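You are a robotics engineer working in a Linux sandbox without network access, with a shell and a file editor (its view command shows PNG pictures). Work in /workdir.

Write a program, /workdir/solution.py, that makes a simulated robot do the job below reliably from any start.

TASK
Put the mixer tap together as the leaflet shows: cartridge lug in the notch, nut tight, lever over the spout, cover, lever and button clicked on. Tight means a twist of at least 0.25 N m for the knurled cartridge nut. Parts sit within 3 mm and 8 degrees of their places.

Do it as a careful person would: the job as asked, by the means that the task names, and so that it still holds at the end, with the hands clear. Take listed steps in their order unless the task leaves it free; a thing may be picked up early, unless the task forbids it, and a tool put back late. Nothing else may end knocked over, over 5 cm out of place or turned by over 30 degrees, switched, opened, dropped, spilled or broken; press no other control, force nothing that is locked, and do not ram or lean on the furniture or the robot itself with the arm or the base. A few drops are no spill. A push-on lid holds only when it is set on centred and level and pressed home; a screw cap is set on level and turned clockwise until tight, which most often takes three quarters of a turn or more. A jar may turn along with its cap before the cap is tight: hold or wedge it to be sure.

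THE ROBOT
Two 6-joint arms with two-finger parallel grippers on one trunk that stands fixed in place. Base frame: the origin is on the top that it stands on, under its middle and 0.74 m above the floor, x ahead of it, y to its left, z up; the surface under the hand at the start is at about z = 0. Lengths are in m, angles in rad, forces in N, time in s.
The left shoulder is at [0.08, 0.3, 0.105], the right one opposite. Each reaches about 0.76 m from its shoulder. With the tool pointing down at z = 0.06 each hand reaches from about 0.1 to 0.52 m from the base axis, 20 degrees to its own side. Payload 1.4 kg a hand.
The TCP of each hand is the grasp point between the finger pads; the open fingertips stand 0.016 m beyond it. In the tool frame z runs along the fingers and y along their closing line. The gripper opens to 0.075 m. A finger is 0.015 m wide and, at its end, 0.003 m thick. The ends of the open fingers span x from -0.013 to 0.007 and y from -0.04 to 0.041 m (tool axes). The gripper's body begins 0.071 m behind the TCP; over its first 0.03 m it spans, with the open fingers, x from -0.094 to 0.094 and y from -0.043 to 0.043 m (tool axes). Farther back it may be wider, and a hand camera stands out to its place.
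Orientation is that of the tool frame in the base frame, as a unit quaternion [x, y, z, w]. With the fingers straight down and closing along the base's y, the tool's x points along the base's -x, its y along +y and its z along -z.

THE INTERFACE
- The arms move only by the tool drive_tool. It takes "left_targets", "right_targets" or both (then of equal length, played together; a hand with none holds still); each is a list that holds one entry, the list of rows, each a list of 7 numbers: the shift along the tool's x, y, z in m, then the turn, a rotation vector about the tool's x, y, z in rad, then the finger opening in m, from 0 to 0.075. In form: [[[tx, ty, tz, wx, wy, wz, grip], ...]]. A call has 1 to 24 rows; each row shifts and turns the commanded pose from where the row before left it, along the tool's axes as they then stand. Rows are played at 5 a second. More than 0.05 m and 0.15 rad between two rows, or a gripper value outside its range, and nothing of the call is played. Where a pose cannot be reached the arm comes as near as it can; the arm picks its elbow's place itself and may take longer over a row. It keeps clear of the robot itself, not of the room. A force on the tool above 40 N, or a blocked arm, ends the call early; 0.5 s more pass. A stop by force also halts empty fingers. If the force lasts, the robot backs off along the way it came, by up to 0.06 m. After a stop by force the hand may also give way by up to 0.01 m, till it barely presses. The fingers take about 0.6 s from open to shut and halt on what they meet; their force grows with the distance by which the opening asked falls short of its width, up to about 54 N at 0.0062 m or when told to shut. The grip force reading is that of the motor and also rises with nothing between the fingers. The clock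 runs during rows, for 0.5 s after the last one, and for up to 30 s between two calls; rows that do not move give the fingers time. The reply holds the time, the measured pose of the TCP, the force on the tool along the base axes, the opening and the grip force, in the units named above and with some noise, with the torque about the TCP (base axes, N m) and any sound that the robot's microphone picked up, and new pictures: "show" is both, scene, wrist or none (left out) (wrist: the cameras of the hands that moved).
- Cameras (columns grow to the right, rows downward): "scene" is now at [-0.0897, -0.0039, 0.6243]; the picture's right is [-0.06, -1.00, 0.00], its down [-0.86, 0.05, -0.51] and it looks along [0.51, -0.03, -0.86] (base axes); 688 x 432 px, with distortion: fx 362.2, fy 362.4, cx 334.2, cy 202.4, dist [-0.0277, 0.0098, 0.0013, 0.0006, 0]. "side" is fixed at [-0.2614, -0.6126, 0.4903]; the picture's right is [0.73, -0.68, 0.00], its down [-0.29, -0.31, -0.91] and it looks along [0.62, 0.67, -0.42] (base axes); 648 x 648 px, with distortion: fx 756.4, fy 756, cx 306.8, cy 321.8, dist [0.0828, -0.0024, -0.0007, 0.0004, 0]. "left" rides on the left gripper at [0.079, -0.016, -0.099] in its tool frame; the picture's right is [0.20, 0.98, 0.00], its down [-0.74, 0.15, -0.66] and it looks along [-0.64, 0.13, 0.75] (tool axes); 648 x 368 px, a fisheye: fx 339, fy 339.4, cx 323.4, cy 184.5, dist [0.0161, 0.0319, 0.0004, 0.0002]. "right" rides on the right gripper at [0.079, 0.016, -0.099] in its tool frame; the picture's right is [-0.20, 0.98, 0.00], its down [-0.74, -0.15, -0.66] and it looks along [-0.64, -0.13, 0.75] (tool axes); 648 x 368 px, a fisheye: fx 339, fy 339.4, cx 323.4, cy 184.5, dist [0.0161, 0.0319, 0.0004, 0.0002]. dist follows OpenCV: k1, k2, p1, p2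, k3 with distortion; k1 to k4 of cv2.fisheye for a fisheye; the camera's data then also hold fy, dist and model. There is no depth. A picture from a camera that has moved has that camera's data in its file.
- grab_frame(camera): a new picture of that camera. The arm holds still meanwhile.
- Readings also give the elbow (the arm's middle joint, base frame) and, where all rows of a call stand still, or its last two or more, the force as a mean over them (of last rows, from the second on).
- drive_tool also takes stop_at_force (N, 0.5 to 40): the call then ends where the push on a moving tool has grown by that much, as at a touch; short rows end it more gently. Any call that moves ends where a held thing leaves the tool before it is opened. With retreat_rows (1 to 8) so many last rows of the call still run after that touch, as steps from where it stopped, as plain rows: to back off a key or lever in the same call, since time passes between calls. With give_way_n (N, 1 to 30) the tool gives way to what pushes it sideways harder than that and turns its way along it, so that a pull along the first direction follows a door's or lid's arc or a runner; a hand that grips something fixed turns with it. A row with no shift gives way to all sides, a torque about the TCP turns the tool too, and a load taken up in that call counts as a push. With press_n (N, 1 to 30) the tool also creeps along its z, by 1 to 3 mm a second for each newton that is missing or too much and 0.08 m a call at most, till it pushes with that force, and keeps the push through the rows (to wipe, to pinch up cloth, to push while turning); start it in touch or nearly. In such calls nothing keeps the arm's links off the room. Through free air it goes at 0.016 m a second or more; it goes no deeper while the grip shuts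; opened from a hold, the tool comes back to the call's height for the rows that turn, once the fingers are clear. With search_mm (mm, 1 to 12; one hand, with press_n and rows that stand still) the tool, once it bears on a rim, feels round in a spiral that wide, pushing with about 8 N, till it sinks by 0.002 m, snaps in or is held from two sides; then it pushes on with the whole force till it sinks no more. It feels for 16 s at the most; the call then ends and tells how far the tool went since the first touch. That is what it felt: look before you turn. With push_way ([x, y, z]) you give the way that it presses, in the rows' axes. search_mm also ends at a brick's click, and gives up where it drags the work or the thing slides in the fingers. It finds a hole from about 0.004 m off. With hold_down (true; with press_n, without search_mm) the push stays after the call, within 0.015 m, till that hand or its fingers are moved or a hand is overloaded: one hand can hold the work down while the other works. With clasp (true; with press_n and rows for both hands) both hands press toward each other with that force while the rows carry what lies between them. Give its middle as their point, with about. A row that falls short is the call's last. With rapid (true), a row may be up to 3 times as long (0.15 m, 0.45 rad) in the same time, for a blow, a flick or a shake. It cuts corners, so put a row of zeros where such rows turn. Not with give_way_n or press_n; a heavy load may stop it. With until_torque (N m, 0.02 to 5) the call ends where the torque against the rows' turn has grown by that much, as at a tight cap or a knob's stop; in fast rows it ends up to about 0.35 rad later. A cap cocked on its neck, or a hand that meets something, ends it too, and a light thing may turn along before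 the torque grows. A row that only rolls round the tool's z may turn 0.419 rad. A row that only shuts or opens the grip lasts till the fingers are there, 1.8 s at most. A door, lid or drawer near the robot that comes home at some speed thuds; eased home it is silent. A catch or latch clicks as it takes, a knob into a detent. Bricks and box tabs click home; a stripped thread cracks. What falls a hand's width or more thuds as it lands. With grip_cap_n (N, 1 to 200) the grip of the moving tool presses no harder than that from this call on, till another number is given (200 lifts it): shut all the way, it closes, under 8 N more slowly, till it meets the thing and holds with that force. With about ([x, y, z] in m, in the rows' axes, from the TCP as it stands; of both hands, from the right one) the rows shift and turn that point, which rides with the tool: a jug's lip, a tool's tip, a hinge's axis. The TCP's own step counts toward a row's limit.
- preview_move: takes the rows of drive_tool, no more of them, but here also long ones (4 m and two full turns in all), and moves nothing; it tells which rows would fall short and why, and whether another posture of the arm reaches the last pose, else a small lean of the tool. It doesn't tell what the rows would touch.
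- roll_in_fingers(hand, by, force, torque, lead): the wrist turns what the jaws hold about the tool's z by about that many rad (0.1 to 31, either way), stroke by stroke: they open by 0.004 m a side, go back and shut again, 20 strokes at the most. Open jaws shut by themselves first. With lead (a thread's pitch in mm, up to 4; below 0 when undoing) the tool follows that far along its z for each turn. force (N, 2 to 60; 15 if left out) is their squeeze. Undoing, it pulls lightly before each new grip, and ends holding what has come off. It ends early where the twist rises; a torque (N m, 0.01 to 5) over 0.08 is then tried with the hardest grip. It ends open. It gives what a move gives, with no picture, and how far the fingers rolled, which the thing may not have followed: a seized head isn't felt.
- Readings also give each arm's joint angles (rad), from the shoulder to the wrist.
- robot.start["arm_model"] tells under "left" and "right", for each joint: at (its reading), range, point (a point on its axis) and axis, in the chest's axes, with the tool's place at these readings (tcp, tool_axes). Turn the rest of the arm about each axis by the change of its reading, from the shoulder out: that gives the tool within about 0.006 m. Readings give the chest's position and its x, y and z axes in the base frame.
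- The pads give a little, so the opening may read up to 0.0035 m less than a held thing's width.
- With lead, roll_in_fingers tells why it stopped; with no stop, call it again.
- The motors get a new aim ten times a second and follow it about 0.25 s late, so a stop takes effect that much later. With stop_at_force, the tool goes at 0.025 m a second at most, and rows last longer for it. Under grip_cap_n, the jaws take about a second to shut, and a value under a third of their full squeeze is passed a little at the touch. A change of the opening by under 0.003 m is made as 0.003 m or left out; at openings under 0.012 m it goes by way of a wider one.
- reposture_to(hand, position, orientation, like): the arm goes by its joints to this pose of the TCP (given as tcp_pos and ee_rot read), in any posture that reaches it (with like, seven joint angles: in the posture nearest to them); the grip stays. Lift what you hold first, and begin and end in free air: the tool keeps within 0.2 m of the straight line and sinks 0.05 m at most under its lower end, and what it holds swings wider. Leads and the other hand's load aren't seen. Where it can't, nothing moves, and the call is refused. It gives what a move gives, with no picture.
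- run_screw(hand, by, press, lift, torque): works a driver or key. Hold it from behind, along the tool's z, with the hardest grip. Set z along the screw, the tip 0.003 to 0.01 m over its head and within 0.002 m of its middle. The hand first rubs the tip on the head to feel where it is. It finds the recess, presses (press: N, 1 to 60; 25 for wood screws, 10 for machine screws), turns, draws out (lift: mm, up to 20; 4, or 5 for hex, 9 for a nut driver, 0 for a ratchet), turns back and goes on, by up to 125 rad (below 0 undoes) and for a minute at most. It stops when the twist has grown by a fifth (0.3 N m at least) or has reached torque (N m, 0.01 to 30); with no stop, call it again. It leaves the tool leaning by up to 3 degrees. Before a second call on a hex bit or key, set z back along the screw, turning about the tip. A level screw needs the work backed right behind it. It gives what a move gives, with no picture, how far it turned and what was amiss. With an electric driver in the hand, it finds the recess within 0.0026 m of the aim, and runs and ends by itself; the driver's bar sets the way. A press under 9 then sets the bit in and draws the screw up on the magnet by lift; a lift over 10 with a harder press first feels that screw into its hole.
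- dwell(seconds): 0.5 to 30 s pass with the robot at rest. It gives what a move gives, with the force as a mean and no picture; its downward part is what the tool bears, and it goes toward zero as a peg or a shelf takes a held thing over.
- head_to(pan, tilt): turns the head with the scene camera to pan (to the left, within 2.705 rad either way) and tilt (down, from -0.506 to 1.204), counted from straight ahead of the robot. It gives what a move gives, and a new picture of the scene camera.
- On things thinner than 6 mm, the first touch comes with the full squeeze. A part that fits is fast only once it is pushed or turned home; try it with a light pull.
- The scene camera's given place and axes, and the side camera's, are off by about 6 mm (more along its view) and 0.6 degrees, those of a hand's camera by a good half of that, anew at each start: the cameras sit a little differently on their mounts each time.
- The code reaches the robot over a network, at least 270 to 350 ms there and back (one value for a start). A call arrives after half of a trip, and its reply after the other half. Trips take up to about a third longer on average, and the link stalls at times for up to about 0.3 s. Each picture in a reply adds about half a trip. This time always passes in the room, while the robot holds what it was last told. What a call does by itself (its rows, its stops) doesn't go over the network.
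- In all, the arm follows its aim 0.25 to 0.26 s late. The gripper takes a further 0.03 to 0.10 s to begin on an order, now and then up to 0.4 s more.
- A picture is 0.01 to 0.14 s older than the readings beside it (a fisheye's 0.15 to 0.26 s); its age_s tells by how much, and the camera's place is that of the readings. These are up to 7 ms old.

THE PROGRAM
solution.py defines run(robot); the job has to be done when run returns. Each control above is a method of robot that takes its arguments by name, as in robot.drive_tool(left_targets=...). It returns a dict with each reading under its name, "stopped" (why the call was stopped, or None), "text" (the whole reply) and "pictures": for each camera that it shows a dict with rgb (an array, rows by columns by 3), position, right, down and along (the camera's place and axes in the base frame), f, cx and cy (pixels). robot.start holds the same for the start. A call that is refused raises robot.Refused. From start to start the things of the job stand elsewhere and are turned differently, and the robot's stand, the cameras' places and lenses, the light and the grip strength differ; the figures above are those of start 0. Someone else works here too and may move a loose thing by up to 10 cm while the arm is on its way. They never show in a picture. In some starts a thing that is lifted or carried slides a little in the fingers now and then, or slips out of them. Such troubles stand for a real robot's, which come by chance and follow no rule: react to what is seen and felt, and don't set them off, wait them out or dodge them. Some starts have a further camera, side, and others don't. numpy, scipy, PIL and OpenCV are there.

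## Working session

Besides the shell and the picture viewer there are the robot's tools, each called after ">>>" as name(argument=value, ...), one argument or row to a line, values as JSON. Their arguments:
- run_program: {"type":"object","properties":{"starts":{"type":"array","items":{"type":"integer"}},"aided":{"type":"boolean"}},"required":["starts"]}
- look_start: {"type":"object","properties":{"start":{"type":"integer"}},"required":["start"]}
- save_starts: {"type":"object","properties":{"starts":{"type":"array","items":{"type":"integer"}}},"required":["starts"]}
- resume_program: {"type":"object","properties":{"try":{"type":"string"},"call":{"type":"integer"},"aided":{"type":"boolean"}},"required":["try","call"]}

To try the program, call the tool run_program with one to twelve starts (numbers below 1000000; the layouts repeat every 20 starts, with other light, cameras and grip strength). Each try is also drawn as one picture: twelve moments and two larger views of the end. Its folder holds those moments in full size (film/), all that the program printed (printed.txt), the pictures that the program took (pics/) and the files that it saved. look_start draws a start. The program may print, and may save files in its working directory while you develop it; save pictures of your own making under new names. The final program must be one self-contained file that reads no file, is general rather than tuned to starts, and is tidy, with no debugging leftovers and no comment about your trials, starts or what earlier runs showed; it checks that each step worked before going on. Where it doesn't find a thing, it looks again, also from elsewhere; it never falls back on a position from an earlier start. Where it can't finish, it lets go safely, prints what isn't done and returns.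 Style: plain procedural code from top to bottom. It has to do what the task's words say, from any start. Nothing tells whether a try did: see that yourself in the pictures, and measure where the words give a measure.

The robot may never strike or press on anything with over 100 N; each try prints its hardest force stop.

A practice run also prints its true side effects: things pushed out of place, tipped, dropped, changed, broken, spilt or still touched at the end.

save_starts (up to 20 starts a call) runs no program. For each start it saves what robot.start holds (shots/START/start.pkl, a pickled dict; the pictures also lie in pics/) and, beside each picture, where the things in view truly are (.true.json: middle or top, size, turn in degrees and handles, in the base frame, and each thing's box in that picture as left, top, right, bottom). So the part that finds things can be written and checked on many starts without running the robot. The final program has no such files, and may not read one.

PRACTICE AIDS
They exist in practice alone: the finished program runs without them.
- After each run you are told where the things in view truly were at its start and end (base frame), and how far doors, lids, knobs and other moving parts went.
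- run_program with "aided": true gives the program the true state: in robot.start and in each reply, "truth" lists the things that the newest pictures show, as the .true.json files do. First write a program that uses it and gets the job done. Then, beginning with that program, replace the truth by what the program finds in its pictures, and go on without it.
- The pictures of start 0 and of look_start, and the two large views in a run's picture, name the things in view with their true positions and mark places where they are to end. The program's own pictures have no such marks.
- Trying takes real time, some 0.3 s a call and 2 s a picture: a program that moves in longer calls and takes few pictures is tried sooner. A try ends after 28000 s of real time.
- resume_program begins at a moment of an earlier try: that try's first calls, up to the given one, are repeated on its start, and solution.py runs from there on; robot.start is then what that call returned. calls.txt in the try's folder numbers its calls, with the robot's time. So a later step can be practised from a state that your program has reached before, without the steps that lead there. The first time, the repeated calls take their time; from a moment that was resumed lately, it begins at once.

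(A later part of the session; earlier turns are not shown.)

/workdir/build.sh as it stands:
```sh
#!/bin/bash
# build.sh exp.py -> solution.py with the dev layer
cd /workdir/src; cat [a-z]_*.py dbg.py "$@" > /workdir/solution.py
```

```bash
cd /workdir && cat src/e_motion.py src/f_plan.py
```

```text
# ---------------------------------------------------------------- keeping clear

LINK_BALLS = np.array([[0, 0, 0, -70, 60], [0, 0, 0, 0, 62]] + [[1, 0, 0, z, 46] for z in (60, 110, 160, 210, 264)]
                      + [[2, 20, 0, 45, 48]] + [[2, x, 0, 60, 36] for x in (75, 120, 165, 205)]
                      + [[3, 0, 0, 0, 42], [3, 0, 0, -70, 42], [3, 45, 0, -70, 36], [5, 0, 0, -45, 38],
                         [6, 79, 0, -99, 26]])  # link, place, radius
ARM_BALLS = len(LINK_BALLS)
BODY_BALLS = np.array([[x, y, -90, 26] for x in (-70, -40, -5) for y in (-22, 22)] + [[40, 0, -108, 20]])
FINGER_BALLS = np.array([[1, 1, 11, 5], [-3, 2, 0, 8], [-14, 3, -12, 10], [-2, 3, -16, 10], [-6, 8, -38, 14],
                         [-34, 6, -38, 16], [-6, 11, -60, 16], [-44, 10, -60, 18], [-76, 11, -62, 18]])
POLE = np.array([[0.03 - 0.2 * z, 0, z, 0.065 if z < 0.1 else 0.04] for z in np.arange(0.02, 0.62, 0.05)])


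def other_hand(hand):
    return HANDS[hand == "left"]


def held_by(hand):
    return next((name for name in PARTS if PARENT[name] == hand), None)


def load_balls(name):
    """Balls that fill a part, in its own axes."""
    balls = [[0, 0, z, outer] for _, _, outer, z0, z1 in SHAPES[name]["tubes"]
             for z in np.linspace(min(z0 + outer / 2, z1), max(z1 - outer / 2, z0), 2)]
    return np.array(balls + [[x * MM, 0, 19 * MM, 11 * MM] for x in (35, 55, 76) if name == "lever"])


def arm_balls(hand, q, opening, load=None):
    frames = links(hand, q)
    balls = [np.r_[put(frames[link], np.array(rest[:3]) * MM), rest[3] * MM] for link, *rest in LINK_BALLS.tolist()]
    fingers = FINGER_BALLS * MM + [0, opening / 2, 0, 0]
    own = np.vstack([BODY_BALLS * MM, fingers, fingers * [1, -1, 1, 1]])
    if load:
        carried = load_balls(load[0])
        own = np.vstack([own, np.c_[put(load[1], carried[:, :3]), carried[:, 3]]])
    return np.vstack([balls, np.c_[put(frames[6], own[:, :3]), own[:, 3]]])


def load_of(hand):
    name = held_by(hand)
    return name and (name, LOCAL[name])


def gap(some, others):
    return (np.linalg.norm(some[:, None, :3] - others[:, :3], axis=2) - some[:, 3:] - others[:, 3]).min()


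def surroundings(hand, skip=(), alone=False):
    """What an arm has to keep clear of: the things that no hand holds, the camera's pole and the other arm."""
    things = [(SHAPES[name], inv(pose(name))) for name in ("tap", "rod stand", *PARTS)
              if name not in skip and PARENT[name] not in HANDS]
    other = other_hand(hand)
    balls = arm_balls(other, true_joints(other), NOW[other + " opening"], load_of(other))
    return things, np.vstack([POLE, balls[:2] if alone else balls + [0, 0, 0, 0.03]])


def safe_floor():
    """The height that the hands keep above: that of the tallest thing whose place is not known."""
    return 0.1 if missing("tap") or missing("rod stand") else 0.06 if any(map(missing, PARTS)) else TRAY_FLOOR


def clearance(hand, q, opening, around, load=None, floor=0.0):
    """The room between an arm and the floor, the robot, the leaflet that leans back behind the trays, and each thing."""
    balls = arm_balls(hand, q, opening, load)
    moving, radius = balls[2:, :3], balls[2:, 3]
    x, y = NOW.get("leaflet", (1, 0))
    before = (x + 0.7 * moving[:, 2] - moving[:, 0]) / np.hypot(1, 0.7)
    beside = np.maximum(np.abs(moving[:, 1] - y) - 0.215, moving[:, 2] - 0.27)
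    return np.array([(moving[:, 2] - radius).min() - floor, gap(balls[2:], around[1]), gap(balls[14:], balls[:6]),
                     (np.maximum(before, beside) - radius).min(),
                     *((distance(model, put(T, moving)) - radius).min() for model, T in around[0])])


def route(hand, goal, room=0.025):
    """Joint waypoints to a goal. Near either end the room may be as small as it is there."""
    start, around, floor = true_joints(hand), surroundings(hand), safe_floor()
    opening = max(NOW[hand + " opening"], NOW[hand + " grip"])

    def free(q):
        return clearance(hand, q, opening, around, load_of(hand), floor)

    def needed(q):
        return np.minimum(room, np.minimum(*(there + 0.04 * np.abs(q - end).max() for end, there in ends)))

    def open_way(a, b):
        way = np.linspace(a, b, int(np.abs(a - b).max() / 0.05) + 2)
        return all(np.all(free(q) > needed(q)) for q in RANDOM.permutation(way))

    ends = [(q, free(q) - 0.002) for q in (start, goal)]
    if open_way(start, goal):
        return [goal]
    for size in (0.15, 0.3, 0.5, 0.8):
        lift = [0, -size / 2, -size / 2, 0, 0, 0]
        ways = [[np.clip(q + lift + RANDOM.normal(0, size / 2, 6), LOWEST + 0.1, HIGHEST - 0.1) for q in middles]
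                for middles in ([(start + goal) / 2], [start], [goal], [start, goal]) for _ in range(30)]
        for way in sorted(ways, key=lambda w: np.linalg.norm(np.diff([start, *w, goal], axis=0), axis=1).sum()):
            if all(map(open_way, [start] + way, way + [goal])):
                return way + [goal]
    raise Trouble(f"the {hand} arm finds no free way")


# ---------------------------------------------------------------- moving
# The joints stick: they trail their aim by DRAG, and a short kick of the aim beyond BREAKAWAY makes them creep.

DRAG = np.array([0.35, 0.8, 0.8, 0.8, 0.8, 0.9]) * DEG
SAG = np.array([0, 0.25, 0.1, 0, 0, 0]) * DEG
BREAKAWAY = {hand: np.tile(np.array([0.9, 1.75, 1.85, 1.7, 1.8, 1.7]) * DEG, (2, 1)) for hand in HANDS}


def play(hand, aims, grip=None, **options):
    """Leads the arm's aim through these joint readings, at least one row for each."""
    NOW[hand + " grip"] = grip = float(np.clip(NOW[hand + " grip"] if grip is None else grip, 0, 0.075))
    rows = []
    for q in np.clip(aims, LOWEST, HIGHEST):
        here, goal = tool_at(hand, NOW[hand + " aim"]), tool_at(hand, q)
        d = twist(inv(here) @ goal)
        count = int(max(np.linalg.norm(d[:3]) / 0.048, np.linalg.norm(d[3:]) / 0.145)) + 1
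        way = [between(here, goal, i / count) for i in range(count + 1)]
        rows += [[*twist(inv(a) @ b).tolist(), grip] for a, b in zip(way, way[1:])]
        NOW[hand + " aim"] = q
    for first in range(0, len(rows), 24):
        reply = NOW["robot"].drive_tool(**{hand + "_targets": [rows[first:first + 24]]}, **options)
        take_reply(reply)
        name, stopped = held_by(hand), reply["stopped"] or "out of reach" in reply["text"]
        if "snap" in reply["text"]:
            NOW["clicked"] = name
        if stopped:
            NOW[hand + " aim"], NOW[hand + " stopped"] = NOW[hand + " joints"], True
        if name and NOW[hand + " opening"] < 0.003:
            lose(name)
            raise Trouble(f"the {name} slipped out of the fingers")
        if stopped:
            raise Trouble(f"the {hand} arm was stopped ({reply['stopped'] or 'out of reach'})")
    return reply


def restate_aim(hand):
    """After a stop the arm's aim is only roughly known, so it is set anew once the hand is in free air."""
    NOW[hand + " aim"] = np.clip(rest(hand), LOWEST + 0.02, HIGHEST - 0.02)
    T = read_pose(hand, NOW[hand + " aim"])
    try:
        take_reply(NOW["robot"].reposture_to(hand=hand, position=T[:3, 3].tolist(), like=NOW["reply"][hand + "_joint angles"],
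                                             orientation=Rotation.from_matrix(T[:3, :3]).as_quat().tolist()))
    except NOW["robot"].Refused:
        pass


def rest(hand):
    """The aim at which the joints stay where they are."""
    return NOW[hand + " joints"] - SAG


def set_grip(hand, opening, **options):
    return play(hand, [NOW[hand + " aim"]] * 2, opening, **options)


def aim_for(hand, q):
    """The aim that brings a joint without friction to these true angles."""
    return q - yielding(hand, q) - joint_error(hand) - SAG


def follow(hand, path, grip=None, **options):
    """Moves through true joint angles, with the aim so far ahead as the joints drag."""
    if np.isnan(path).any():
        raise Trouble(f"the {hand} arm cannot reach there")
    way = np.clip(np.diff([true_joints(hand), *path], axis=0) / (0.15 * DEG), -1, 1)
    aims = np.array([aim_for(hand, q) for q in path]) + way * BACKLASH * np.eye(6)[0]
    return play(hand, [*(aims + way * DRAG), aims[-1] + way[-1] * DRAG, aims[-1]], grip, **options)


def travel(hand, goal, grip=None, room=0.025):
    """Goes to true joint angles by a free way."""
    if joint_room(goal) < -0.1:
        raise Trouble(f"the {hand} arm cannot reach there")
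    if NOW.pop(hand + " stopped", False):
        restate_aim(hand)
    path, a = [], true_joints(hand)
    for b in route(hand, goal, room):
        for count in range(1, 80):
            way = np.linspace(a, b, count + 1)
            steps = np.array([twist(inv(tool_at(hand, p)) @ tool_at(hand, q)) for p, q in zip(way, way[1:])])
            if np.linalg.norm(steps[:, :3], axis=1).max() < 0.036 and np.linalg.norm(steps[:, 3:], axis=1).max() < 0.11:
                break
        path, a = path + list(way[1:]), b
    if len(path) > 1:
        path.insert(-1, 0.3 * path[-2] + 0.7 * path[-1])
    return follow(hand, path, grip)


def glide(hand, goal, step=0.008, grip=None, **options):
    """Moves the tool along a straight line."""
    start = pose(hand)
    d = twist(inv(start) @ goal)
    count = int(max(np.linalg.norm(d[:3]) / step, np.linalg.norm(d[3:]) / 0.06)) + 1
    return follow(hand, [joints_for(hand, between(start, goal, (i + 1) / count)) for i in range(count)], grip, **options)


def kick(hand, wanted):
    """Makes the joints creep by these small angles, and learns how hard each has to be kicked."""
    before, way = NOW[hand + " joints"], np.sign(wanted) * (np.abs(wanted) > 0.04 * DEG)
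    wanted[0] += abs(way[0]) * NOW[hand + " slack"] + way[0] * BACKLASH
    wanted = np.clip(wanted, -0.9 * DEG, 0.9 * DEG)
    entry = (way > 0).astype(int), np.arange(6)
    play(hand, [rest(hand) + way * BREAKAWAY[hand][entry] + np.abs(way) * wanted / 0.65, rest(hand) + wanted])
    short = way * (wanted - NOW[hand + " joints"] + before)
    BREAKAWAY[hand][entry] = np.clip(BREAKAWAY[hand][entry] + np.clip(0.5 * short, -0.15 * DEG, 0.08 * DEG),
                                     1.5 * DRAG, 3.2 * DRAG)


def settle(hand, goal, point=np.eye(4), within=0.5 * MM, rounds=8):
    """Creeps until a frame that rides on the tool has the goal pose, minding its place more than its turn."""
    for _ in range(rounds):
        here = pose(hand) @ point
        scale = np.array([1, 1, 0.7, 0.05, 0.05, 0.05])
        miss = twist(inv(here) @ goal) * scale
        if np.linalg.norm(miss) < within:
            return True
        J = scale[:, None] * (adjoint(inv(here)) @ jacobian(hand, true_joints(hand)))
        cost = np.diag([0.02, 0.02, 0.02, 0.008, 0.008, 0.004]) * min(1, 1.5 * MM / np.linalg.norm(miss))
        kick(hand, np.linalg.solve(J.T @ J + cost ** 2, J.T @ miss))
    return False


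STIFFNESS = np.array([70, 80, 80, 15, 15, 15])  # N m for each radian by which a joint lags its aim


def bear(hand, tools, spot, force, hold=2, **options):
    """Leads the tool through these poses while it pushes down at a spot with this force."""
    path = np.array([joints_for(hand, tool) for tool in tools])
    way = np.clip(np.diff(path, axis=0, prepend=path[:1]) / (0.15 * DEG), -1, 1)
    load = np.r_[0, 0, -force, -force * spot[1], force * spot[0], 0]
    aims = [aim_for(hand, q) + jacobian(hand, q).T @ load / STIFFNESS for q in path]
    return play(hand, [*(aims + way * DRAG)] + aims[-1:] * hold, **options)


# ---------------------------------------------------------------- choosing grips and views

def by_part(*values, unit=MM):
    return {name: np.multiply(value, unit) for name, value in zip(PARTS, values)}


#                  seal, cartridge, nut, cover, lever, button, rod
TIPS = by_part(5.5, 29, 8, 12, 7, 3, 82)  # the height of the fingertips on the part
WIDTH = by_part(33.6, 24.4, 50, 57.2, 42, 18.6, 13.4)  # its width there
SQUEEZE = by_part(25, 30, 25, 200, 200, 200, 25, unit=1)  # the most that the fingers press on it, in newtons
RIM = by_part(112, 112, 154, 154, 154, 169, 72)  # the height on the tap at which its foot meets the first rim
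RELEASE = by_part(108.5, 96, 107.5, 100, 138, 163, 58)  # that at which it is let go
SEAT = by_part(84, 96, 108, 100, 138, 163, 35)  # that at which it comes to rest
TUBE = -44 * MM
PARKED = {hand: np.array([side * 0.35, -0.1, 1.1, 1.35, 0, 0]) for hand, side in zip(HANDS, (1, -1))}


def seat(name, height):
    """The pose on the tap of a part whose foot is at this height."""
    return shift(TUBE if name == "rod" else 0, 0, height)


def grip_frame(name, yaw, lean):
    """The pose of a leaning tool in the axes of the part that it holds."""
    height = TIPS[name] + 0.005 * np.sin(lean) + 0.006 * np.cos(lean)
    return upright(0, 0, height, yaw) @ turn(1, -lean) @ DOWN @ shift(-0.002, 0, -0.010)


def open_for(name, play_room):
    return min(WIDTH[name] + play_room, 0.075)


def ease(hand, tool, rise, opening, around):
    """How comfortably an arm holds a pose and rises from it: above 0 where it has room to spare."""
    joints = [joints_for(hand, shift(z=z) @ tool) for z in (0, rise)]
    room = (min(map(joint_room, joints)) - 0.07) / 0.23
    if room < -0.3:
        return -1.0
    free = (min(clearance(hand, q, opening, around, floor=-0.005).min() for q in joints) - 0.002) / 0.01
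    low, high = sorted((min(room, 1), min(free, 1)))
    return low * (1 + 0.3 * max(high, 0))


def ease_to_take(hand, name, tool, around):
    return ease(hand, tool, 0.045, open_for(name, 0.026), around)


def best_goal(hand, name, grip, goals, around):
    """The ease and the one of these poses at which a hand with this grip best lets a part go."""
    eases = [ease(hand, goal @ grip, RIM[name] + 0.015 - goal[2, 3] if goal[2, 3] > 0.03 else 0.045,
                  open_for(name, 0.012), around) for goal in goals]
    return max(eases), goals[int(np.argmax(eases))]


def turned_every_way(T):
    return [T @ turn(2, yaw * DEG) for yaw in range(0, 360, 10)]


def goals_on_tap(name):
    T = pose("tap") @ seat(name, RELEASE[name])
    return [T] if name in KEYED else turned_every_way(T)


def choose_grip(name, place, goals):
    """The worth, hand and grip that do best for bringing a part from a pose to one of the goals."""
    best = 0, None, None
    for hand in HANDS:
        around = surroundings(hand, skip=(name,), alone=True)
        for lean in np.arange(10, 56, 5) * DEG:
            put_ease = None
            for yaw in np.arange(0, 360, 10) * DEG:
                grip = grip_frame(name, yaw, lean)
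                beside_blade = name != "lever" or abs(np.sin(yaw)) < 0.55
                take_ease = beside_blade and ease_to_take(hand, name, place @ grip, around)
                if take_ease > 0:
                    if put_ease is None or name in KEYED:
                        put_ease = best_goal(hand, name, grip, goals, around)[0]
                    worth = min(take_ease, put_ease) + 0.1 * max(take_ease, put_ease) + 1 - lean
                    if put_ease > 0 and worth > best[0]:
                        best = worth, hand, grip
    return best


def free_spots(name):
    """For each tray, the place on it with the most room for a part; for the rod, its stand."""
    if name == "rod":
        return [pose("rod stand")]
    spots = []
    for tray in TRAYS:
        grid = put(pose(tray), np.array([(x, y, 15) for x in (-50, -25, 0, 25, 50) for y in (-30, 0, 30)]) * MM)
        room = np.min([distance(model, put(T, grid)) for model, T in surroundings("left", skip=(name,))[0]], 0)
        best = np.argmax(np.minimum(room, 0.11) - 0.2 * np.linalg.norm(grid - pose(tray)[:3, 3], axis=1))
        spots.append(shift(*grid[best, :2], TRAY_FLOOR))
    return spots


def stopovers(name):
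    """Poses on the trays from which a part can well be brought to the tap."""
    places = [spot @ turn(2, yaw * DEG) for spot in free_spots(name) for yaw in range(0, 360, 30 if name in KEYED else 360)]
    worths = [choose_grip(name, place, goals_on_tap(name))[0] for place in places]
    places = [place for place, worth in zip(places, worths) if worth > 0.75 * max(worths)]
    return places if name in KEYED else [T for place in places for T in turned_every_way(place)]


def viewing_joints(hand, spot, away, worth):
    """Joint angles at which a hand's camera sees a spot past its fingers, from this far away.

    Among the poses with room around them it takes the one of most worth(way, q), `way` pointing to the camera.
    """
    around, floor, options = surroundings(hand), safe_floor(), []
    draws = RANDOM.uniform((-np.pi, 0.15, -1.5, 0.9, 0.05), (np.pi, 1.4, 1.5, 1.25, 0.3), (3000, 5))
    for bearing, height, roll, far, aside in draws:
        toward = upright(*spot, bearing) @ turn(1, np.pi / 2 + height) @ turn(2, np.pi / 2 + roll)
        q = joints_for(hand, toward @ shift(z=-far * away) @ turn(0, -aside) @ inv(LOCAL[hand + " camera"]))
        if joint_room(q) > 0.1:
            options.append((worth(-toward[:3, 2], q) - far, q))
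    for _, q in sorted(options, key=lambda option: -option[0]):
        if clearance(hand, q, 0.075, around, floor=floor).min() > 0.03:
            return q
    raise Trouble(f"the {hand} hand finds no viewpoint")
```

```bash
cd /workdir && cat src/g_steps.py src/dbg.py
```

```text
# ---------------------------------------------------------------- looking about

def park(hand):
    if np.abs(true_joints(hand) - PARKED[hand]).max() > 0.1:
        travel(hand, PARKED[hand], 0 if held_by(hand) else 0.075)


def free_hand_near(spot):
    hand = HANDS[int(spot[1] < 0)]
    return other_hand(hand) if held_by(hand) else hand


def view(hand, spot, away=0.28, worth=None):
    """Takes a hand's camera to a viewpoint on a spot, by default one high up and unlike the last. Gives the picture."""
    def fresh(way, q):
        return way[2] + min(1.5, *(np.linalg.norm(q - before) for before in NOW[hand + " views"][-4:]))

    park(other_hand(hand))
    NOW[hand + " views"].append(viewing_joints(hand, spot, away, worth or fresh))
    travel(hand, NOW[hand + " views"][-1], 0.075, 0.035)
    return photograph(hand)


def find_trays_and_tap():
    """Looks with the scene camera; where that is not enough, with the arms out of the way and the head turned."""
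    robot = NOW["robot"]
    look("scene")
    for pan in (0, 0.3, -0.3):
        if not any(map(missing, (*TRAYS, "tap"))):
            return
        for hand in HANDS:
            park(hand)
        picture = robot.head_to(pan=pan, tilt=0.95)["pictures"]["scene"]
        place_scene_camera(picture)
        look("scene", picture=picture)
    if "leaflet" not in NOW:
        raise Trouble("the trays are not to be seen")


def calibrate():
    """Learns the errors of each arm from a few unlike views of its tray and of the tap."""
    find_trays_and_tap()
    for hand in HANDS:
        while len(NOW[hand + " views"]) < 4:
            name = "tap" if len(NOW[hand + " views"]) == 2 and not missing("tap") else hand + " tray"
            picture = view(hand, pose(name)[:3, 3])
            fit(picture, hand + " camera", [hand + " fingers"])
            look(hand, picture=picture)


def survey(needed):
    """Makes sure where everything is. What is missing is sought from new viewpoints, first where it was last seen."""
    find_trays_and_tap()
    middle = np.array([NOW["leaflet"][0] - 0.17, NOW["leaflet"][1]])
    for attempt in range(9):
        lost = [name for name in ("tap", *PARTS) if PARENT[name] is None and missing(name)]
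        if not lost:
            return
        spot = middle + [0, (0.25, -0.25, 0)[attempt % 3]]
        if attempt < 3 and lost[0] in LAST_SEEN:
            spot = LAST_SEEN[lost[0]]
        elif attempt < 3 and lost[0] in PARTS:
            spot = middle + [0, 0.25 if lost[0] in PARTS[:3] else -0.25]
        hand = free_hand_near(spot)
        look(hand, picture=view(hand, (*spot, 0.02)))
    for name in ("tap", needed):
        if missing(name):
            raise Trouble(f"the {name} is not to be found")


def find_lug():
    """Looks at the cartridge from one side after another till its black lug shows against the white."""
    angles, sides = np.arange(0, 360, 5) * DEG, []
    outward = np.c_[-np.cos(angles), -np.sin(angles), 0 * angles]

    def new_side(way, q):
        return min(np.linalg.norm(way - side) for side in sides or [(0, np.sign(spot[1]), 0)]) - abs(way[2] - 0.7)

    for _ in range(6):
        spot = put(pose("cartridge"), np.array([0, 0, 0.02]))
        hand = free_hand_near(spot)
        picture = view(hand, spot, 0.2, new_side)
        look(hand, "cartridge", picture)
        points, seen = outward * 0.0176 + [0, 0, 0.019], relative("cartridge", hand + " camera")
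        way = inv(seen)[:3, 3] - points
        facing = np.sum(outward * way, 1) > 0.3 * np.linalg.norm(way, axis=1)
        facing &= unhidden(hand + " camera", "cartridge", put(pose("cartridge"), points))
        light = colours(picture, project(picture, put(seen, points))[None], 0.7)[0].mean(1)
        dark = facing & (light < 0.4 * np.median(light[facing]) if facing.any() else False)
        if dark.sum() >= 3:
            turned = np.angle(np.exp(1j * angles[dark]).sum())
            believe("cartridge", PARENT["cartridge"], LOCAL["cartridge"] @ turn(2, turned), spread(5, 0.5, 0.5, 6))
            return look(hand, "cartridge", picture)
        towards = pose(hand + " camera")[:3, 3] - spot
        sides.append(towards / np.linalg.norm(towards))
    raise Trouble("the cartridge's lug is not to be seen")


# ---------------------------------------------------------------- handling a part

def rise(hand, height=0.045):
    glide(hand, shift(z=height) @ pose(hand), 0.012)


def reach_for(name, hand, grip):
    """Brings the open fingers round a part from above."""
    def tool(height):
        return shift(z=height) @ pose(name) @ grip

    needed = PARENT[name] or name
    park(other_hand(hand))
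    travel(hand, joints_for(hand, tool(0.045)), open_for(name, 0.026))
    look(hand, needed)
    if missing(name) or ease_to_take(hand, name, tool(0), surroundings(hand, skip=(name,), alone=True)) < -0.3:
        raise Trouble(f"there is no room to grip the {name}")
    glide(hand, tool(0))
    look(hand, needed)
    settle(hand, tool(0), within=1.0 * MM, rounds=4)


def fetch(name):
    """Picks a part up with a grip that leads to the tap, or else to a stopover."""
    if name == "cartridge":
        find_lug()
    _, hand, grip = choose_grip(name, pose(name), goals_on_tap(name))
    if hand is None:
        _, hand, grip = choose_grip(name, pose(name), stopovers(name) or goals_on_tap(name))
    if hand is None:
        raise Trouble(f"the {name} is out of reach")
    reach_for(name, hand, grip)
    set_grip(hand, 0, grip_cap_n=float(SQUEEZE[name]))
    if abs(NOW[hand + " opening"] - WIDTH[name] + 0.001) > 0.004:
        raise Trouble(f"the fingers missed the {name}")
    rehang(name, hand)
    NOW["clicked"] = None
    LOCAL[name] = shift(y=-put(LOCAL[name], np.array([0, 0, TIPS[name] + 0.005]))[1]) @ LOCAL[name]
    loosen(name, spread(0.7, 0.4, 1.2, 1.5))
    rise(hand)
    look(hand)


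def move_to(name, goal, within, rounds):
    """Creeps until a held part has this pose."""
    settle(PARENT[name], goal, LOCAL[name], within, rounds)


def tool_for(name, goal):
    return goal @ inv(LOCAL[name])


def let_go(name, parent, local, covariance):
    """Opens the fingers and draws them up."""
    hand = PARENT[name]
    believe(name, parent, local, covariance)
    set_grip(hand, open_for(name, 0.014))
    rise(hand)


def set_down(name, goals):
    """Stands a held part on a tray."""
    hand = PARENT[name]
    comfort, goal = best_goal(hand, name, inv(LOCAL[name]), goals, surroundings(hand, alone=True))
    if comfort < -0.25:
        raise Trouble(f"there is no place to put the {name} down")
    park(other_hand(hand))
    travel(hand, joints_for(hand, tool_for(name, shift(z=0.045) @ goal)))
    look(hand)
    move_to(name, shift(z=0.045) @ goal, 1.0 * MM, 4)
    glide(hand, tool_for(name, shift(z=0.003) @ goal))
    move_to(name, goal, 1.0 * MM, 4)
    let_go(name, None, goal, spread(2, 0.3, 0.2, 3))
    look(hand, name)


# ---------------------------------------------------------------- fitting a part to the tap

#                  seal, cartridge, nut, cover, lever, button, rod
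NARROWS = by_part([], [], [120], [131], [], [], [])  # heights short of a further narrow rim
TOUCH = by_part(108.5, 102.5, 107.5, 101, 138, 163, 58)  # the height down to which a part goes without a push
CLICKING = ("cover", "lever", "button")
NUT_PITCH, NUT_TRAVEL = 1.5 * MM, 4.5 * MM


def over_seat(name, height):
    """The pose of a held part over its place, with its foot at this height. A round one keeps its yaw."""
    T = pose("tap") @ seat(name, height)
    return T if name in KEYED else T @ turn(2, heading(pose(name)) - heading(T))


def height_on_tap(name):
    return relative(name, "tap")[2, 3]


def line_up(name, height):
    """Brings a held part exactly over its place."""
    glide(PARENT[name], tool_for(name, over_seat(name, height)), 0.005)
    move_to(name, over_seat(name, height), 1.0 * MM, 3)
    look(PARENT[name], "tap")
    move_to(name, over_seat(name, height), 0.5 * MM, 6)


def lower(name):
    """Creeps down with a held part. Where it catches on a rim, it looks again and feels about with a light push."""
    hand, top = PARENT[name], height_on_tap(name)
    for height in np.linspace(top, TOUCH[name], int((top - TOUCH[name]) / 0.003) + 2)[1:]:
        move_to(name, over_seat(name, height), 0.7 * MM, 2)
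        if height_on_tap(name) > height + 0.003:
            look(hand, "tap")
            move_to(name, over_seat(name, height), 0.7 * MM, 2)
        for radius in (1 * MM, 2 * MM, 3 * MM):
            if height_on_tap(name) > height + 0.003:
                goal = over_seat(name, height_on_tap(name))
                circle = [shift(radius * np.cos(a), radius * np.sin(a)) @ goal for a in np.arange(11) * np.pi / 4]
                bear(hand, [tool_for(name, T) for T in circle + [goal]], goal[:3, 3], 4)
        if height_on_tap(name) > height + 0.003:
            raise Trouble(f"the {name} catches on the way in")


def push_home(name, forces, twists=(0, 0)):
    """Pushes a held part down ever harder, turning it by these degrees, till it clicks. Then it eases off, lest the
    arm spring forward when the fingers open."""
    hand, goal = PARENT[name], over_seat(name, height_on_tap(name))
    tools = [tool_for(name, goal @ turn(2, angle * DEG)) for angle in twists]
    try:
        for force in forces:
            bear(hand, tools, goal[:3, 3], force)
            if NOW.get("clicked") == name:
                break
    finally:
        bear(hand, tools[-1:], goal[:3, 3], force / 2, hold=0)
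        bear(hand, tools[-1:], goal[:3, 3], 0)


def sits_right(name, height):
    miss = np.abs(twist(inv(seat(name, height)) @ relative(name, "tap")))
    return miss[:3].max() < 0.0025 and tilt(LOCAL[name]) < 6 * DEG and (name not in KEYED or miss[5] < 7 * DEG)


def confirm(name, hand, height):
    """Sees that a part which has been let go sits at its place, from further viewpoints if need be."""
    for attempt in range(4):
        picture = view(hand, put(pose(name), np.array([0, 0, TIPS[name]])), 0.22) if attempt else photograph(hand)
        found = look(hand, picture=picture)
        if missing("tap"):
            survey(name)
        elif share(found.get(name, [])) > FOUND:
            if not sits_right(name, height):
                raise Trouble(f"the {name} does not sit right")
            return
    lose(name)
    raise Trouble(f"the {name} is not on the tap")


def fit_part(name):
    """Brings a part from wherever it is to its place on the tap."""
    survey(name)
    if PARENT[name] == "tap" and sits_right(name, SEAT[name]) and (name not in CLICKING or NOW.get("clicked") == name):
        return confirm(name, free_hand_near(pose("tap")[:3, 3]), SEAT[name])
    if PARENT[name] not in HANDS:
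        fetch(name)
    hand = PARENT[name]
    comfort, goal = best_goal(hand, name, inv(LOCAL[name]), goals_on_tap(name), surroundings(hand, alone=True))
    if comfort < -0.25:
        set_down(name, stopovers(name) or goals_on_tap(name))
        raise Trouble(f"no grip on the {name} leads to the tap")
    park(other_hand(hand))
    travel(hand, joints_for(hand, tool_for(name, shift(z=RIM[name] + 0.02 - RELEASE[name]) @ goal)))
    look(hand, "tap")
    for height in (RIM[name] + 0.003, *NARROWS[name]):
        line_up(name, height)
    lower(name)
    if name == "cartridge":
        push_home(name, (8,), (0, 3, 5, 2, -2, -3, 0))
        if height_on_tap(name) > SEAT[name] + 0.005:
            push_home(name, (8,), (0, 3, 6, 9, 12, 6, 0, -3, -6, -9, -4, 0))
        push_home(name, (18, 22), (0, 3, 5, 2, -2, -3, 0))
    if name in CLICKING:
        push_home(name, range(10, 41, 5))
        if NOW.get("clicked") != name:
            raise Trouble(f"the {name} does not click")
    let_go(name, "tap", seat(name, SEAT[name]), spread(1, 3, 1.5, 4))
    confirm(name, hand, SEAT[name])


def twist_on_tap(hand):
    """The torque about the tap's axis that holds the hand back from turning clockwise."""
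    reply, arm = NOW["reply"], pose(hand)[:3, 3] - pose("tap")[:3, 3]
    return reply[hand + "_ft_torque"][2] + np.cross(arm, reply[hand + "_wrist_force"])[2]


def nut_seat():
    """The pose of the nut on the tap, as far down as it has been screwed."""
    return seat("nut", SEAT["nut"] - min(NUT_PITCH * NOW["nut turned"] / (2 * np.pi), NUT_TRAVEL))


def nut_tool(yaw, lean):
    return shift(*(pose("tap") @ nut_seat())[:3, 3]) @ grip_frame("nut", yaw, lean)


def longest_stroke():
    """The hand, the lean and the first and last yaw of the longest stroke that an arm can make round the nut."""
    yaws, best = np.arange(150, -151, -5) * DEG, (0, None)
    for hand in HANDS:
        around = surroundings(hand, skip=("nut", "cartridge"), alone=True)
        for lean in np.arange(15, 46, 5) * DEG:
            start = 0
            for i, yaw in enumerate(yaws):
                if ease(hand, nut_tool(yaw, lean), -0.004, 0.066, around) < 0.05:
                    start = i + 1
                elif yaws[start] - yaw - 2 * lean + 2 > best[0]:
                    best = yaws[start] - yaw - 2 * lean + 2, (hand, lean, yaws[start], yaw)
    if best[1] is None or best[1][2] - best[1][3] < 0.5:
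        raise Trouble("no arm has room to turn the nut")
    return best[1]


def screw_nut():
    """Runs the nut down in strokes of the whole arm about the tap's axis, the last of it in short steps till it is tight."""
    def hand_yaw():
        return heading(pose(hand) @ inv(grip_frame("nut", 0, lean)))

    def sweep(to):
        return [nut_tool(yaw, lean) for yaw in np.linspace(hand_yaw(), to, int(abs(hand_yaw() - to) / 0.13) + 2)]

    def regrip(yaw):
        play(hand, [rest(hand)], 0.066)
        if NOW.pop(hand + " stopped", False):
            restate_aim(hand)
        follow(hand, [joints_for(hand, T) for T in sweep(yaw)[1:]])
        look(hand, "tap")
        settle(hand, nut_tool(yaw, lean), within=1.5 * MM, rounds=4)
        set_grip(hand, 0, grip_cap_n=200)
        if abs(NOW[hand + " opening"] - WIDTH["nut"]) > 0.004:
            raise Trouble("the fingers missed the nut")
        return hand_yaw()

    survey("nut")
    NOW.setdefault("nut turned", 0.0)
    hand, lean, first, last = longest_stroke()
    around = surroundings(hand, skip=("nut",), alone=True)
    tool = max((nut_tool(yaw, lean) for yaw in np.linspace(first, last, 9)), key=lambda T: ease_to_take(hand, "nut", T, around))
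    reach_for("nut", hand, inv(pose("nut")) @ tool)
    axis, free_run = pose("tap")[:3, 3], 2 * np.pi * (NUT_TRAVEL / NUT_PITCH - 0.25)
    running, tight = True, False
    while not tight:
        if NOW["nut turned"] > 2 * free_run:
            raise Trouble("the nut does not get tight")
        believe("nut", "tap", nut_seat(), spread(0.5, 1.5, 0.5, 1))
        yaw = start = regrip(first)
        if running and NOW["nut turned"] < free_run - 0.3:
            try:
                bear(hand, sweep(max(last, yaw - free_run + NOW["nut turned"])), axis, 1.5, hold=0, until_torque=0.6)
            except Trouble:
                running = False
        else:
            twists = []
            while yaw > last + 0.1 and not tight:
                growth = twists[-1] - min(np.median(twists[:5]), 0.2) if twists else 0.1
                tight, step = growth > 0.45, (7 if growth < 0.1 else 1.5) * DEG
                if not tight:
                    bear(hand, [nut_tool(yaw, lean), nut_tool(yaw - step, lean)], axis, 1.5, hold=0)
                    yaw -= step
                    twists.append(twist_on_tap(hand))
        NOW["nut turned"] += start - hand_yaw()
    play(hand, [rest(hand)])
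    play(hand, [rest(hand)] * 2, 0.066)
    believe("nut", "tap", seat("nut", SEAT["nut"] - NUT_TRAVEL), spread(1, 3, 1.5, 4))
    loosen("tap", spread(0.5, 0, 0, 1))
    rise(hand)
    confirm("nut", hand, SEAT["nut"] - NUT_TRAVEL)


# ---------------------------------------------------------------- the job

def back_off():
    """Takes the hands up from whatever they are at."""
    for hand in HANDS:
        room = clearance(hand, true_joints(hand), NOW[hand + " opening"], surroundings(hand), load_of(hand))
        if room.min() < 0.03:
            play(hand, [rest(hand)] * 2)
            if not held_by(hand):
                set_grip(hand, NOW[hand + " opening"] + 0.014)
            rise(hand)


def persist(step, *arguments):
    """Tries a step till it works out, each time from where things then are."""
    for attempt in range(8):
        try:
            if attempt:
                back_off()
            return step(*arguments)
        except (Trouble, NOW["robot"].Refused) as trouble:
            last = trouble
    raise Trouble(last)


def clear_hands():
    for hand in HANDS:
        name = held_by(hand)
        if name:
            set_down(name, [T for spot in free_spots(name) for T in turned_every_way(spot)])
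        park(hand)


def run(robot):
    begin(robot)
    to_do = list(PARTS)
    try:
        persist(calibrate)
        for name in PARTS:
            persist(fit_part, name)
            if name == "nut":
                persist(screw_nut)
            to_do.remove(name)
    except Trouble as trouble:
        print(f"Not done: {', '.join(to_do)}, since {trouble}.")
    try:
        persist(clear_hands)
    except Trouble as trouble:
        print(f"The hands are not clear, since {trouble}.")


# ================================================================ DEV ONLY
import pickle, time, os, functools, traceback
np.set_printoptions(precision=2, suppress=True, linewidth=220)
TRUE_NAME={'tap':'tap body','seal':'seal plate','cartridge':'tap cartridge','rod':'waste rod','nut':'knurled cartridge nut','cover':'dome cover','lever':'tap lever','button':'lever button','left tray':'green cartridge tray','right tray':'green lever tray'}
DBG=dict(calls=0,truth={},log=[],pics=0,t0=time.time(),draw=True,save=True,file=None,depth=0)
def say(*a,loud=False):
    s=' '.join(map(str,a))
    if DBG['file']: DBG['file'].write(f"c{DBG['calls']} "+'  '*DBG['depth']+s+'\n'); DBG['file'].flush()
    if loud or DBG.get('loud'): print(f"c{DBG['calls']}",s)
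def true_pose(name,truth=None):
    t=(truth or DBG['truth'])[TRUE_NAME[name]]; yaw=np.radians(t['yaw']-90); c=np.array(t['centre']); c[2]=t['foot_top_z'][0]
    return upright(*c,yaw)@shift({'tap':-0.0243,'lever':-0.0325,'cartridge':0.0015}.get(name,0))
class Spy:
    def __init__(s,robot): s.r=robot; s.start=robot.start; s.Refused=robot.Refused; s.note(robot.start)
    def note(s,r):
        DBG['fresh']=[t['name'] for t in r.get('truth') or []]
        for t in r.get('truth') or []: DBG['truth'][t['name']]=t
    def __getattr__(s,n):
        def f(**k):
            try: r=getattr(s.r,n)(**k)
            except s.Refused as e: say('REFUSED',n,str(e)[:200],loud=True); raise
            DBG['calls']+=1; s.note(r)
            extra=[l for l in r['text'].split('\n') if l.strip() and not l.startswith(('left_','right_','chest','head','time_s')) and 'joints allow' not in l]
            if extra and n not in('grab_frame','head_to'): say('!',n,' | '.join(extra)[:260],loud=not('snap' in extra[0] or 'torque grew' in extra[0]))
            DBG['log'].append(dict(n=n,call=DBG['calls'],k=k,r={a:b for a,b in r.items() if a!='pictures'},aim={h:NOW.get(h+' aim') for h in HANDS}))
            return r
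        return f
def state():
    import copy
    return copy.deepcopy(dict(NOW={k:v for k,v in NOW.items() if k not in('robot','reply')},COVARIANCE=COVARIANCE,PARENT=PARENT,LOCAL=LOCAL,JOINT_ERROR=JOINT_ERROR,BREAKAWAY=BREAKAWAY,LAST_SEEN=LAST_SEEN,calls=DBG['calls'],truth=DBG['truth'],fresh=DBG.get('fresh'),reply={k:v for k,v in NOW['reply'].items() if k!='pictures'}))
def checkpoint(tag):
    if not DBG['save']: return
    pickle.dump(state(),open(f'cp_{DBG["calls"]}.pkl','wb')); pickle.dump(DBG['log'],open('log.pkl','wb'))
    say(f"== {tag}: sim {NOW['reply']['time_s']:.0f}s real {time.time()-DBG['t0']:.0f}s cpu {time.process_time():.0f}s pics {DBG['pics']}",loud=tag=='end')
def restore(s,robot=None):
    import copy
    s=pickle.load(open(s,'rb')) if isinstance(s,str) else copy.deepcopy(s)
    NOW.clear(); NOW.update(s['NOW']); NOW['robot']=robot; NOW['reply']=s['reply']; COVARIANCE[:]=s['COVARIANCE']
    for k in ('PARENT','LOCAL','JOINT_ERROR','BREAKAWAY','LAST_SEEN'): globals()[k].clear(); globals()[k].update(s.get(k,{}))
    DBG['calls']=s['calls']; DBG['truth']=s['truth']; DBG['fresh']=s.get('fresh') or []
    for h in HANDS: SHAPES[h+' fingers']=finger_shape(NOW[h+' opening'])
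def drawing(picture,camera,names,scale=1.5):
    im=cv2.resize(picture['rgb'][:,:,::-1],None,fx=scale,fy=scale,interpolation=cv2.INTER_CUBIC)
    for n in names:
        if missing(n): continue
        seen=relative(n,camera+' camera'); rows=visible_edges(picture,camera+' camera',n,seen)
        for u in project(picture,put(seen,rows[:,:3])): cv2.circle(im,tuple((((u+0.5)*scale-0.5)*16).astype(int).tolist()),14,(255,0,255),-1,cv2.LINE_AA,4)
    return im[::-1,::-1].copy() if camera in HANDS else im
def mmdeg(d): return np.r_[d[:3]/MM,d[3:]/DEG]
def sds(C): return mmdeg(np.sqrt(np.abs(np.diag(C))))
def err(name):
    if name not in TRUE_NAME or TRUE_NAME[name] not in DBG.get('fresh',()) or missing(name): return ''
    T=true_pose(name); P=pose(name)
    return f" e{((P-T)[:3,3]/MM).round(1)}"+(f" y{wrap(heading(P)-heading(T))/DEG:.0f}" if name in(*KEYED,'tap') else '')+f" t{tilt(P)/DEG:.0f}/{DBG['truth'][TRUE_NAME[name]]['tilt']}"
def where(name): return 'missing' if missing(name) else f"{pose(name)[:3,3].round(3).tolist()} yaw {heading(pose(name))/DEG:.0f} tilt {tilt(pose(name))/DEG:.0f}"
def from_truth(robot):
    for n in TRUE_NAME:
        T=true_pose(n)
        if 'tray' in n: T=upright(*T[:2,3],0)
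        believe(n,None,T,spread(1,0.2,0.1,1) if n not in PARTS else spread(1,0.3,0.2,2))
    believe('rod stand',None,LOCAL['rod'].copy(),spread(1,0.3,0.2,2)); NOW["leaflet"]=(pose(TRAYS[0])+pose(TRAYS[1]))[:2,3]/2+[0.147,0]
def rel(name):
    d=mmdeg(twist(relative(name,'tap'))); h=PARENT[name] if PARENT[name] in HANDS else 'left'; r=NOW['reply']
    return f"rel {d[:3].round(1)} tilt {tilt(relative(name,'tap'))/DEG:.1f} yaw {heading(relative(name,'tap'))/DEG:.1f} F {r.get(h+'_wrist_force')} w {r.get(h+'_gripper_width')}"
def around(name):
    def deco(g):
        f=globals()[name]; globals()[name]=lambda *a,**k: g(f,*a,**k)
    return deco
@around('look')
def _(f,camera,needed=None,picture=None):
    picture=picture or photograph(camera); k=DBG['pics']; DBG['pics']+=1; before=state(); out={}; t=time.process_time()
    if DBG['save']:
        os.makedirs('dbg',exist_ok=True)
        pickle.dump(dict(state=before,camera=camera,needed=needed,picture={a:b for a,b in picture.items() if isinstance(a,str)}),open(f'dbg/{k:03d}.pkl','wb'))
    try: out=f(camera,needed,picture); return out
    finally:
        if DBG['save']: cv2.imwrite(f'dbg/{k:03d}.jpg',drawing(picture,camera,THINGS))
        say(f'pic {k} {camera} {time.process_time()-t:.1f}s:','|'.join(f'{n[:7]} {share(s):.2f}/{len(s)}{err(n) if n in(needed,DBG.get("part")) else ""}' for n,s in out.items()))
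@around('search')
def _(f,picture,camera,name):
    f(picture,camera,name)
    if not missing(name): say('found',name,where(name),err(name),loud=name in LAST_SEEN)
@around('lose')
def _(f,name): say('LOSE',name,where(name),'pic',DBG['pics']-1,loud=True); f(name)
@around('track')
def _(f,picture,camera,name):
    before=LOCAL[name]; out=f(picture,camera,name); d=mmdeg(twist(LOCAL[name]@inv(before))); d[:3]=(LOCAL[name]-before)[:3,3]/MM
    if np.abs(d[:3]).max()>2 or np.abs(d[3:]).max()>3 or share(out.get(name,[]))<FOUND: say('SLID',name,d.round(1),f'{share(out.get(name,[])):.2f} pic',DBG['pics']-1,loud=True)
    return out
def _step(n):
    @around(n)
    def _(f,*a,**k):
        if n in('fit_part','screw_nut','calibrate','clear_hands'): DBG['part']=a[0] if a else 'nut'; checkpoint(n+str(a))
        say(n,*[x for x in a if isinstance(x,(str,float,int))]); DBG['depth']+=1
        try: out=f(*a,**k)
        except Trouble as e:
            if DBG['depth']==1: say('TROUBLE',n,*a[:1],e,loud=True)
            raise
        finally: DBG['depth']-=1
        if n in('line_up','lower','push_home','confirm'): say('->',rel(a[0]))
        if n=='find_lug': say('->',where('cartridge'))
        if n=='screw_nut': say('nut turns',round(NOW['nut turned']/2/np.pi,2),'twist',DBG.get('twist'),loud=True)
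        return out
for n in('fit_part','screw_nut','calibrate','clear_hands','fetch','find_lug','set_down','line_up','lower','push_home','confirm','back_off'): _step(n)
@around('reach_for')
def _(f,name,hand,grip):
    T=pose(name)@grip; say('grip',name,hand,f'lean {np.arccos(-T[2,2])/DEG:.0f} yaw {np.arctan2(-T[1,0],-T[0,0])/DEG:.0f}'); f(name,hand,grip)
@around('longest_stroke')
def _(f): o=f(); say('stroke',o[0],np.array(o[1:])/DEG); return o
@around('bear')
def _(f,hand,tools,spot,force,**k):
    try: return f(hand,tools,spot,force,**k)
    finally:
        if held_by(hand): say('bear',force,len(tools),rel(held_by(hand)))
        else: DBG['twist']=round(twist_on_tap(hand),2); say('turn',len(tools),f"{NOW['nut turned']/2/np.pi:.2f}",f'yaw {heading(pose(hand)@DOWN)/DEG:.1f} twist',DBG['twist'])
@around('run')
def _(f,robot):
    DBG['file']=open('log.txt','w')
    try: (globals().get('main') or f)(Spy(robot))
    finally: checkpoint('end')
```

```bash
cd /workdir && ./build.sh && python3 -c "import ast;ast.parse(open('solution.py').read())" && wc solution.py
```

```text
 1714 10529 80830 solution.py
```

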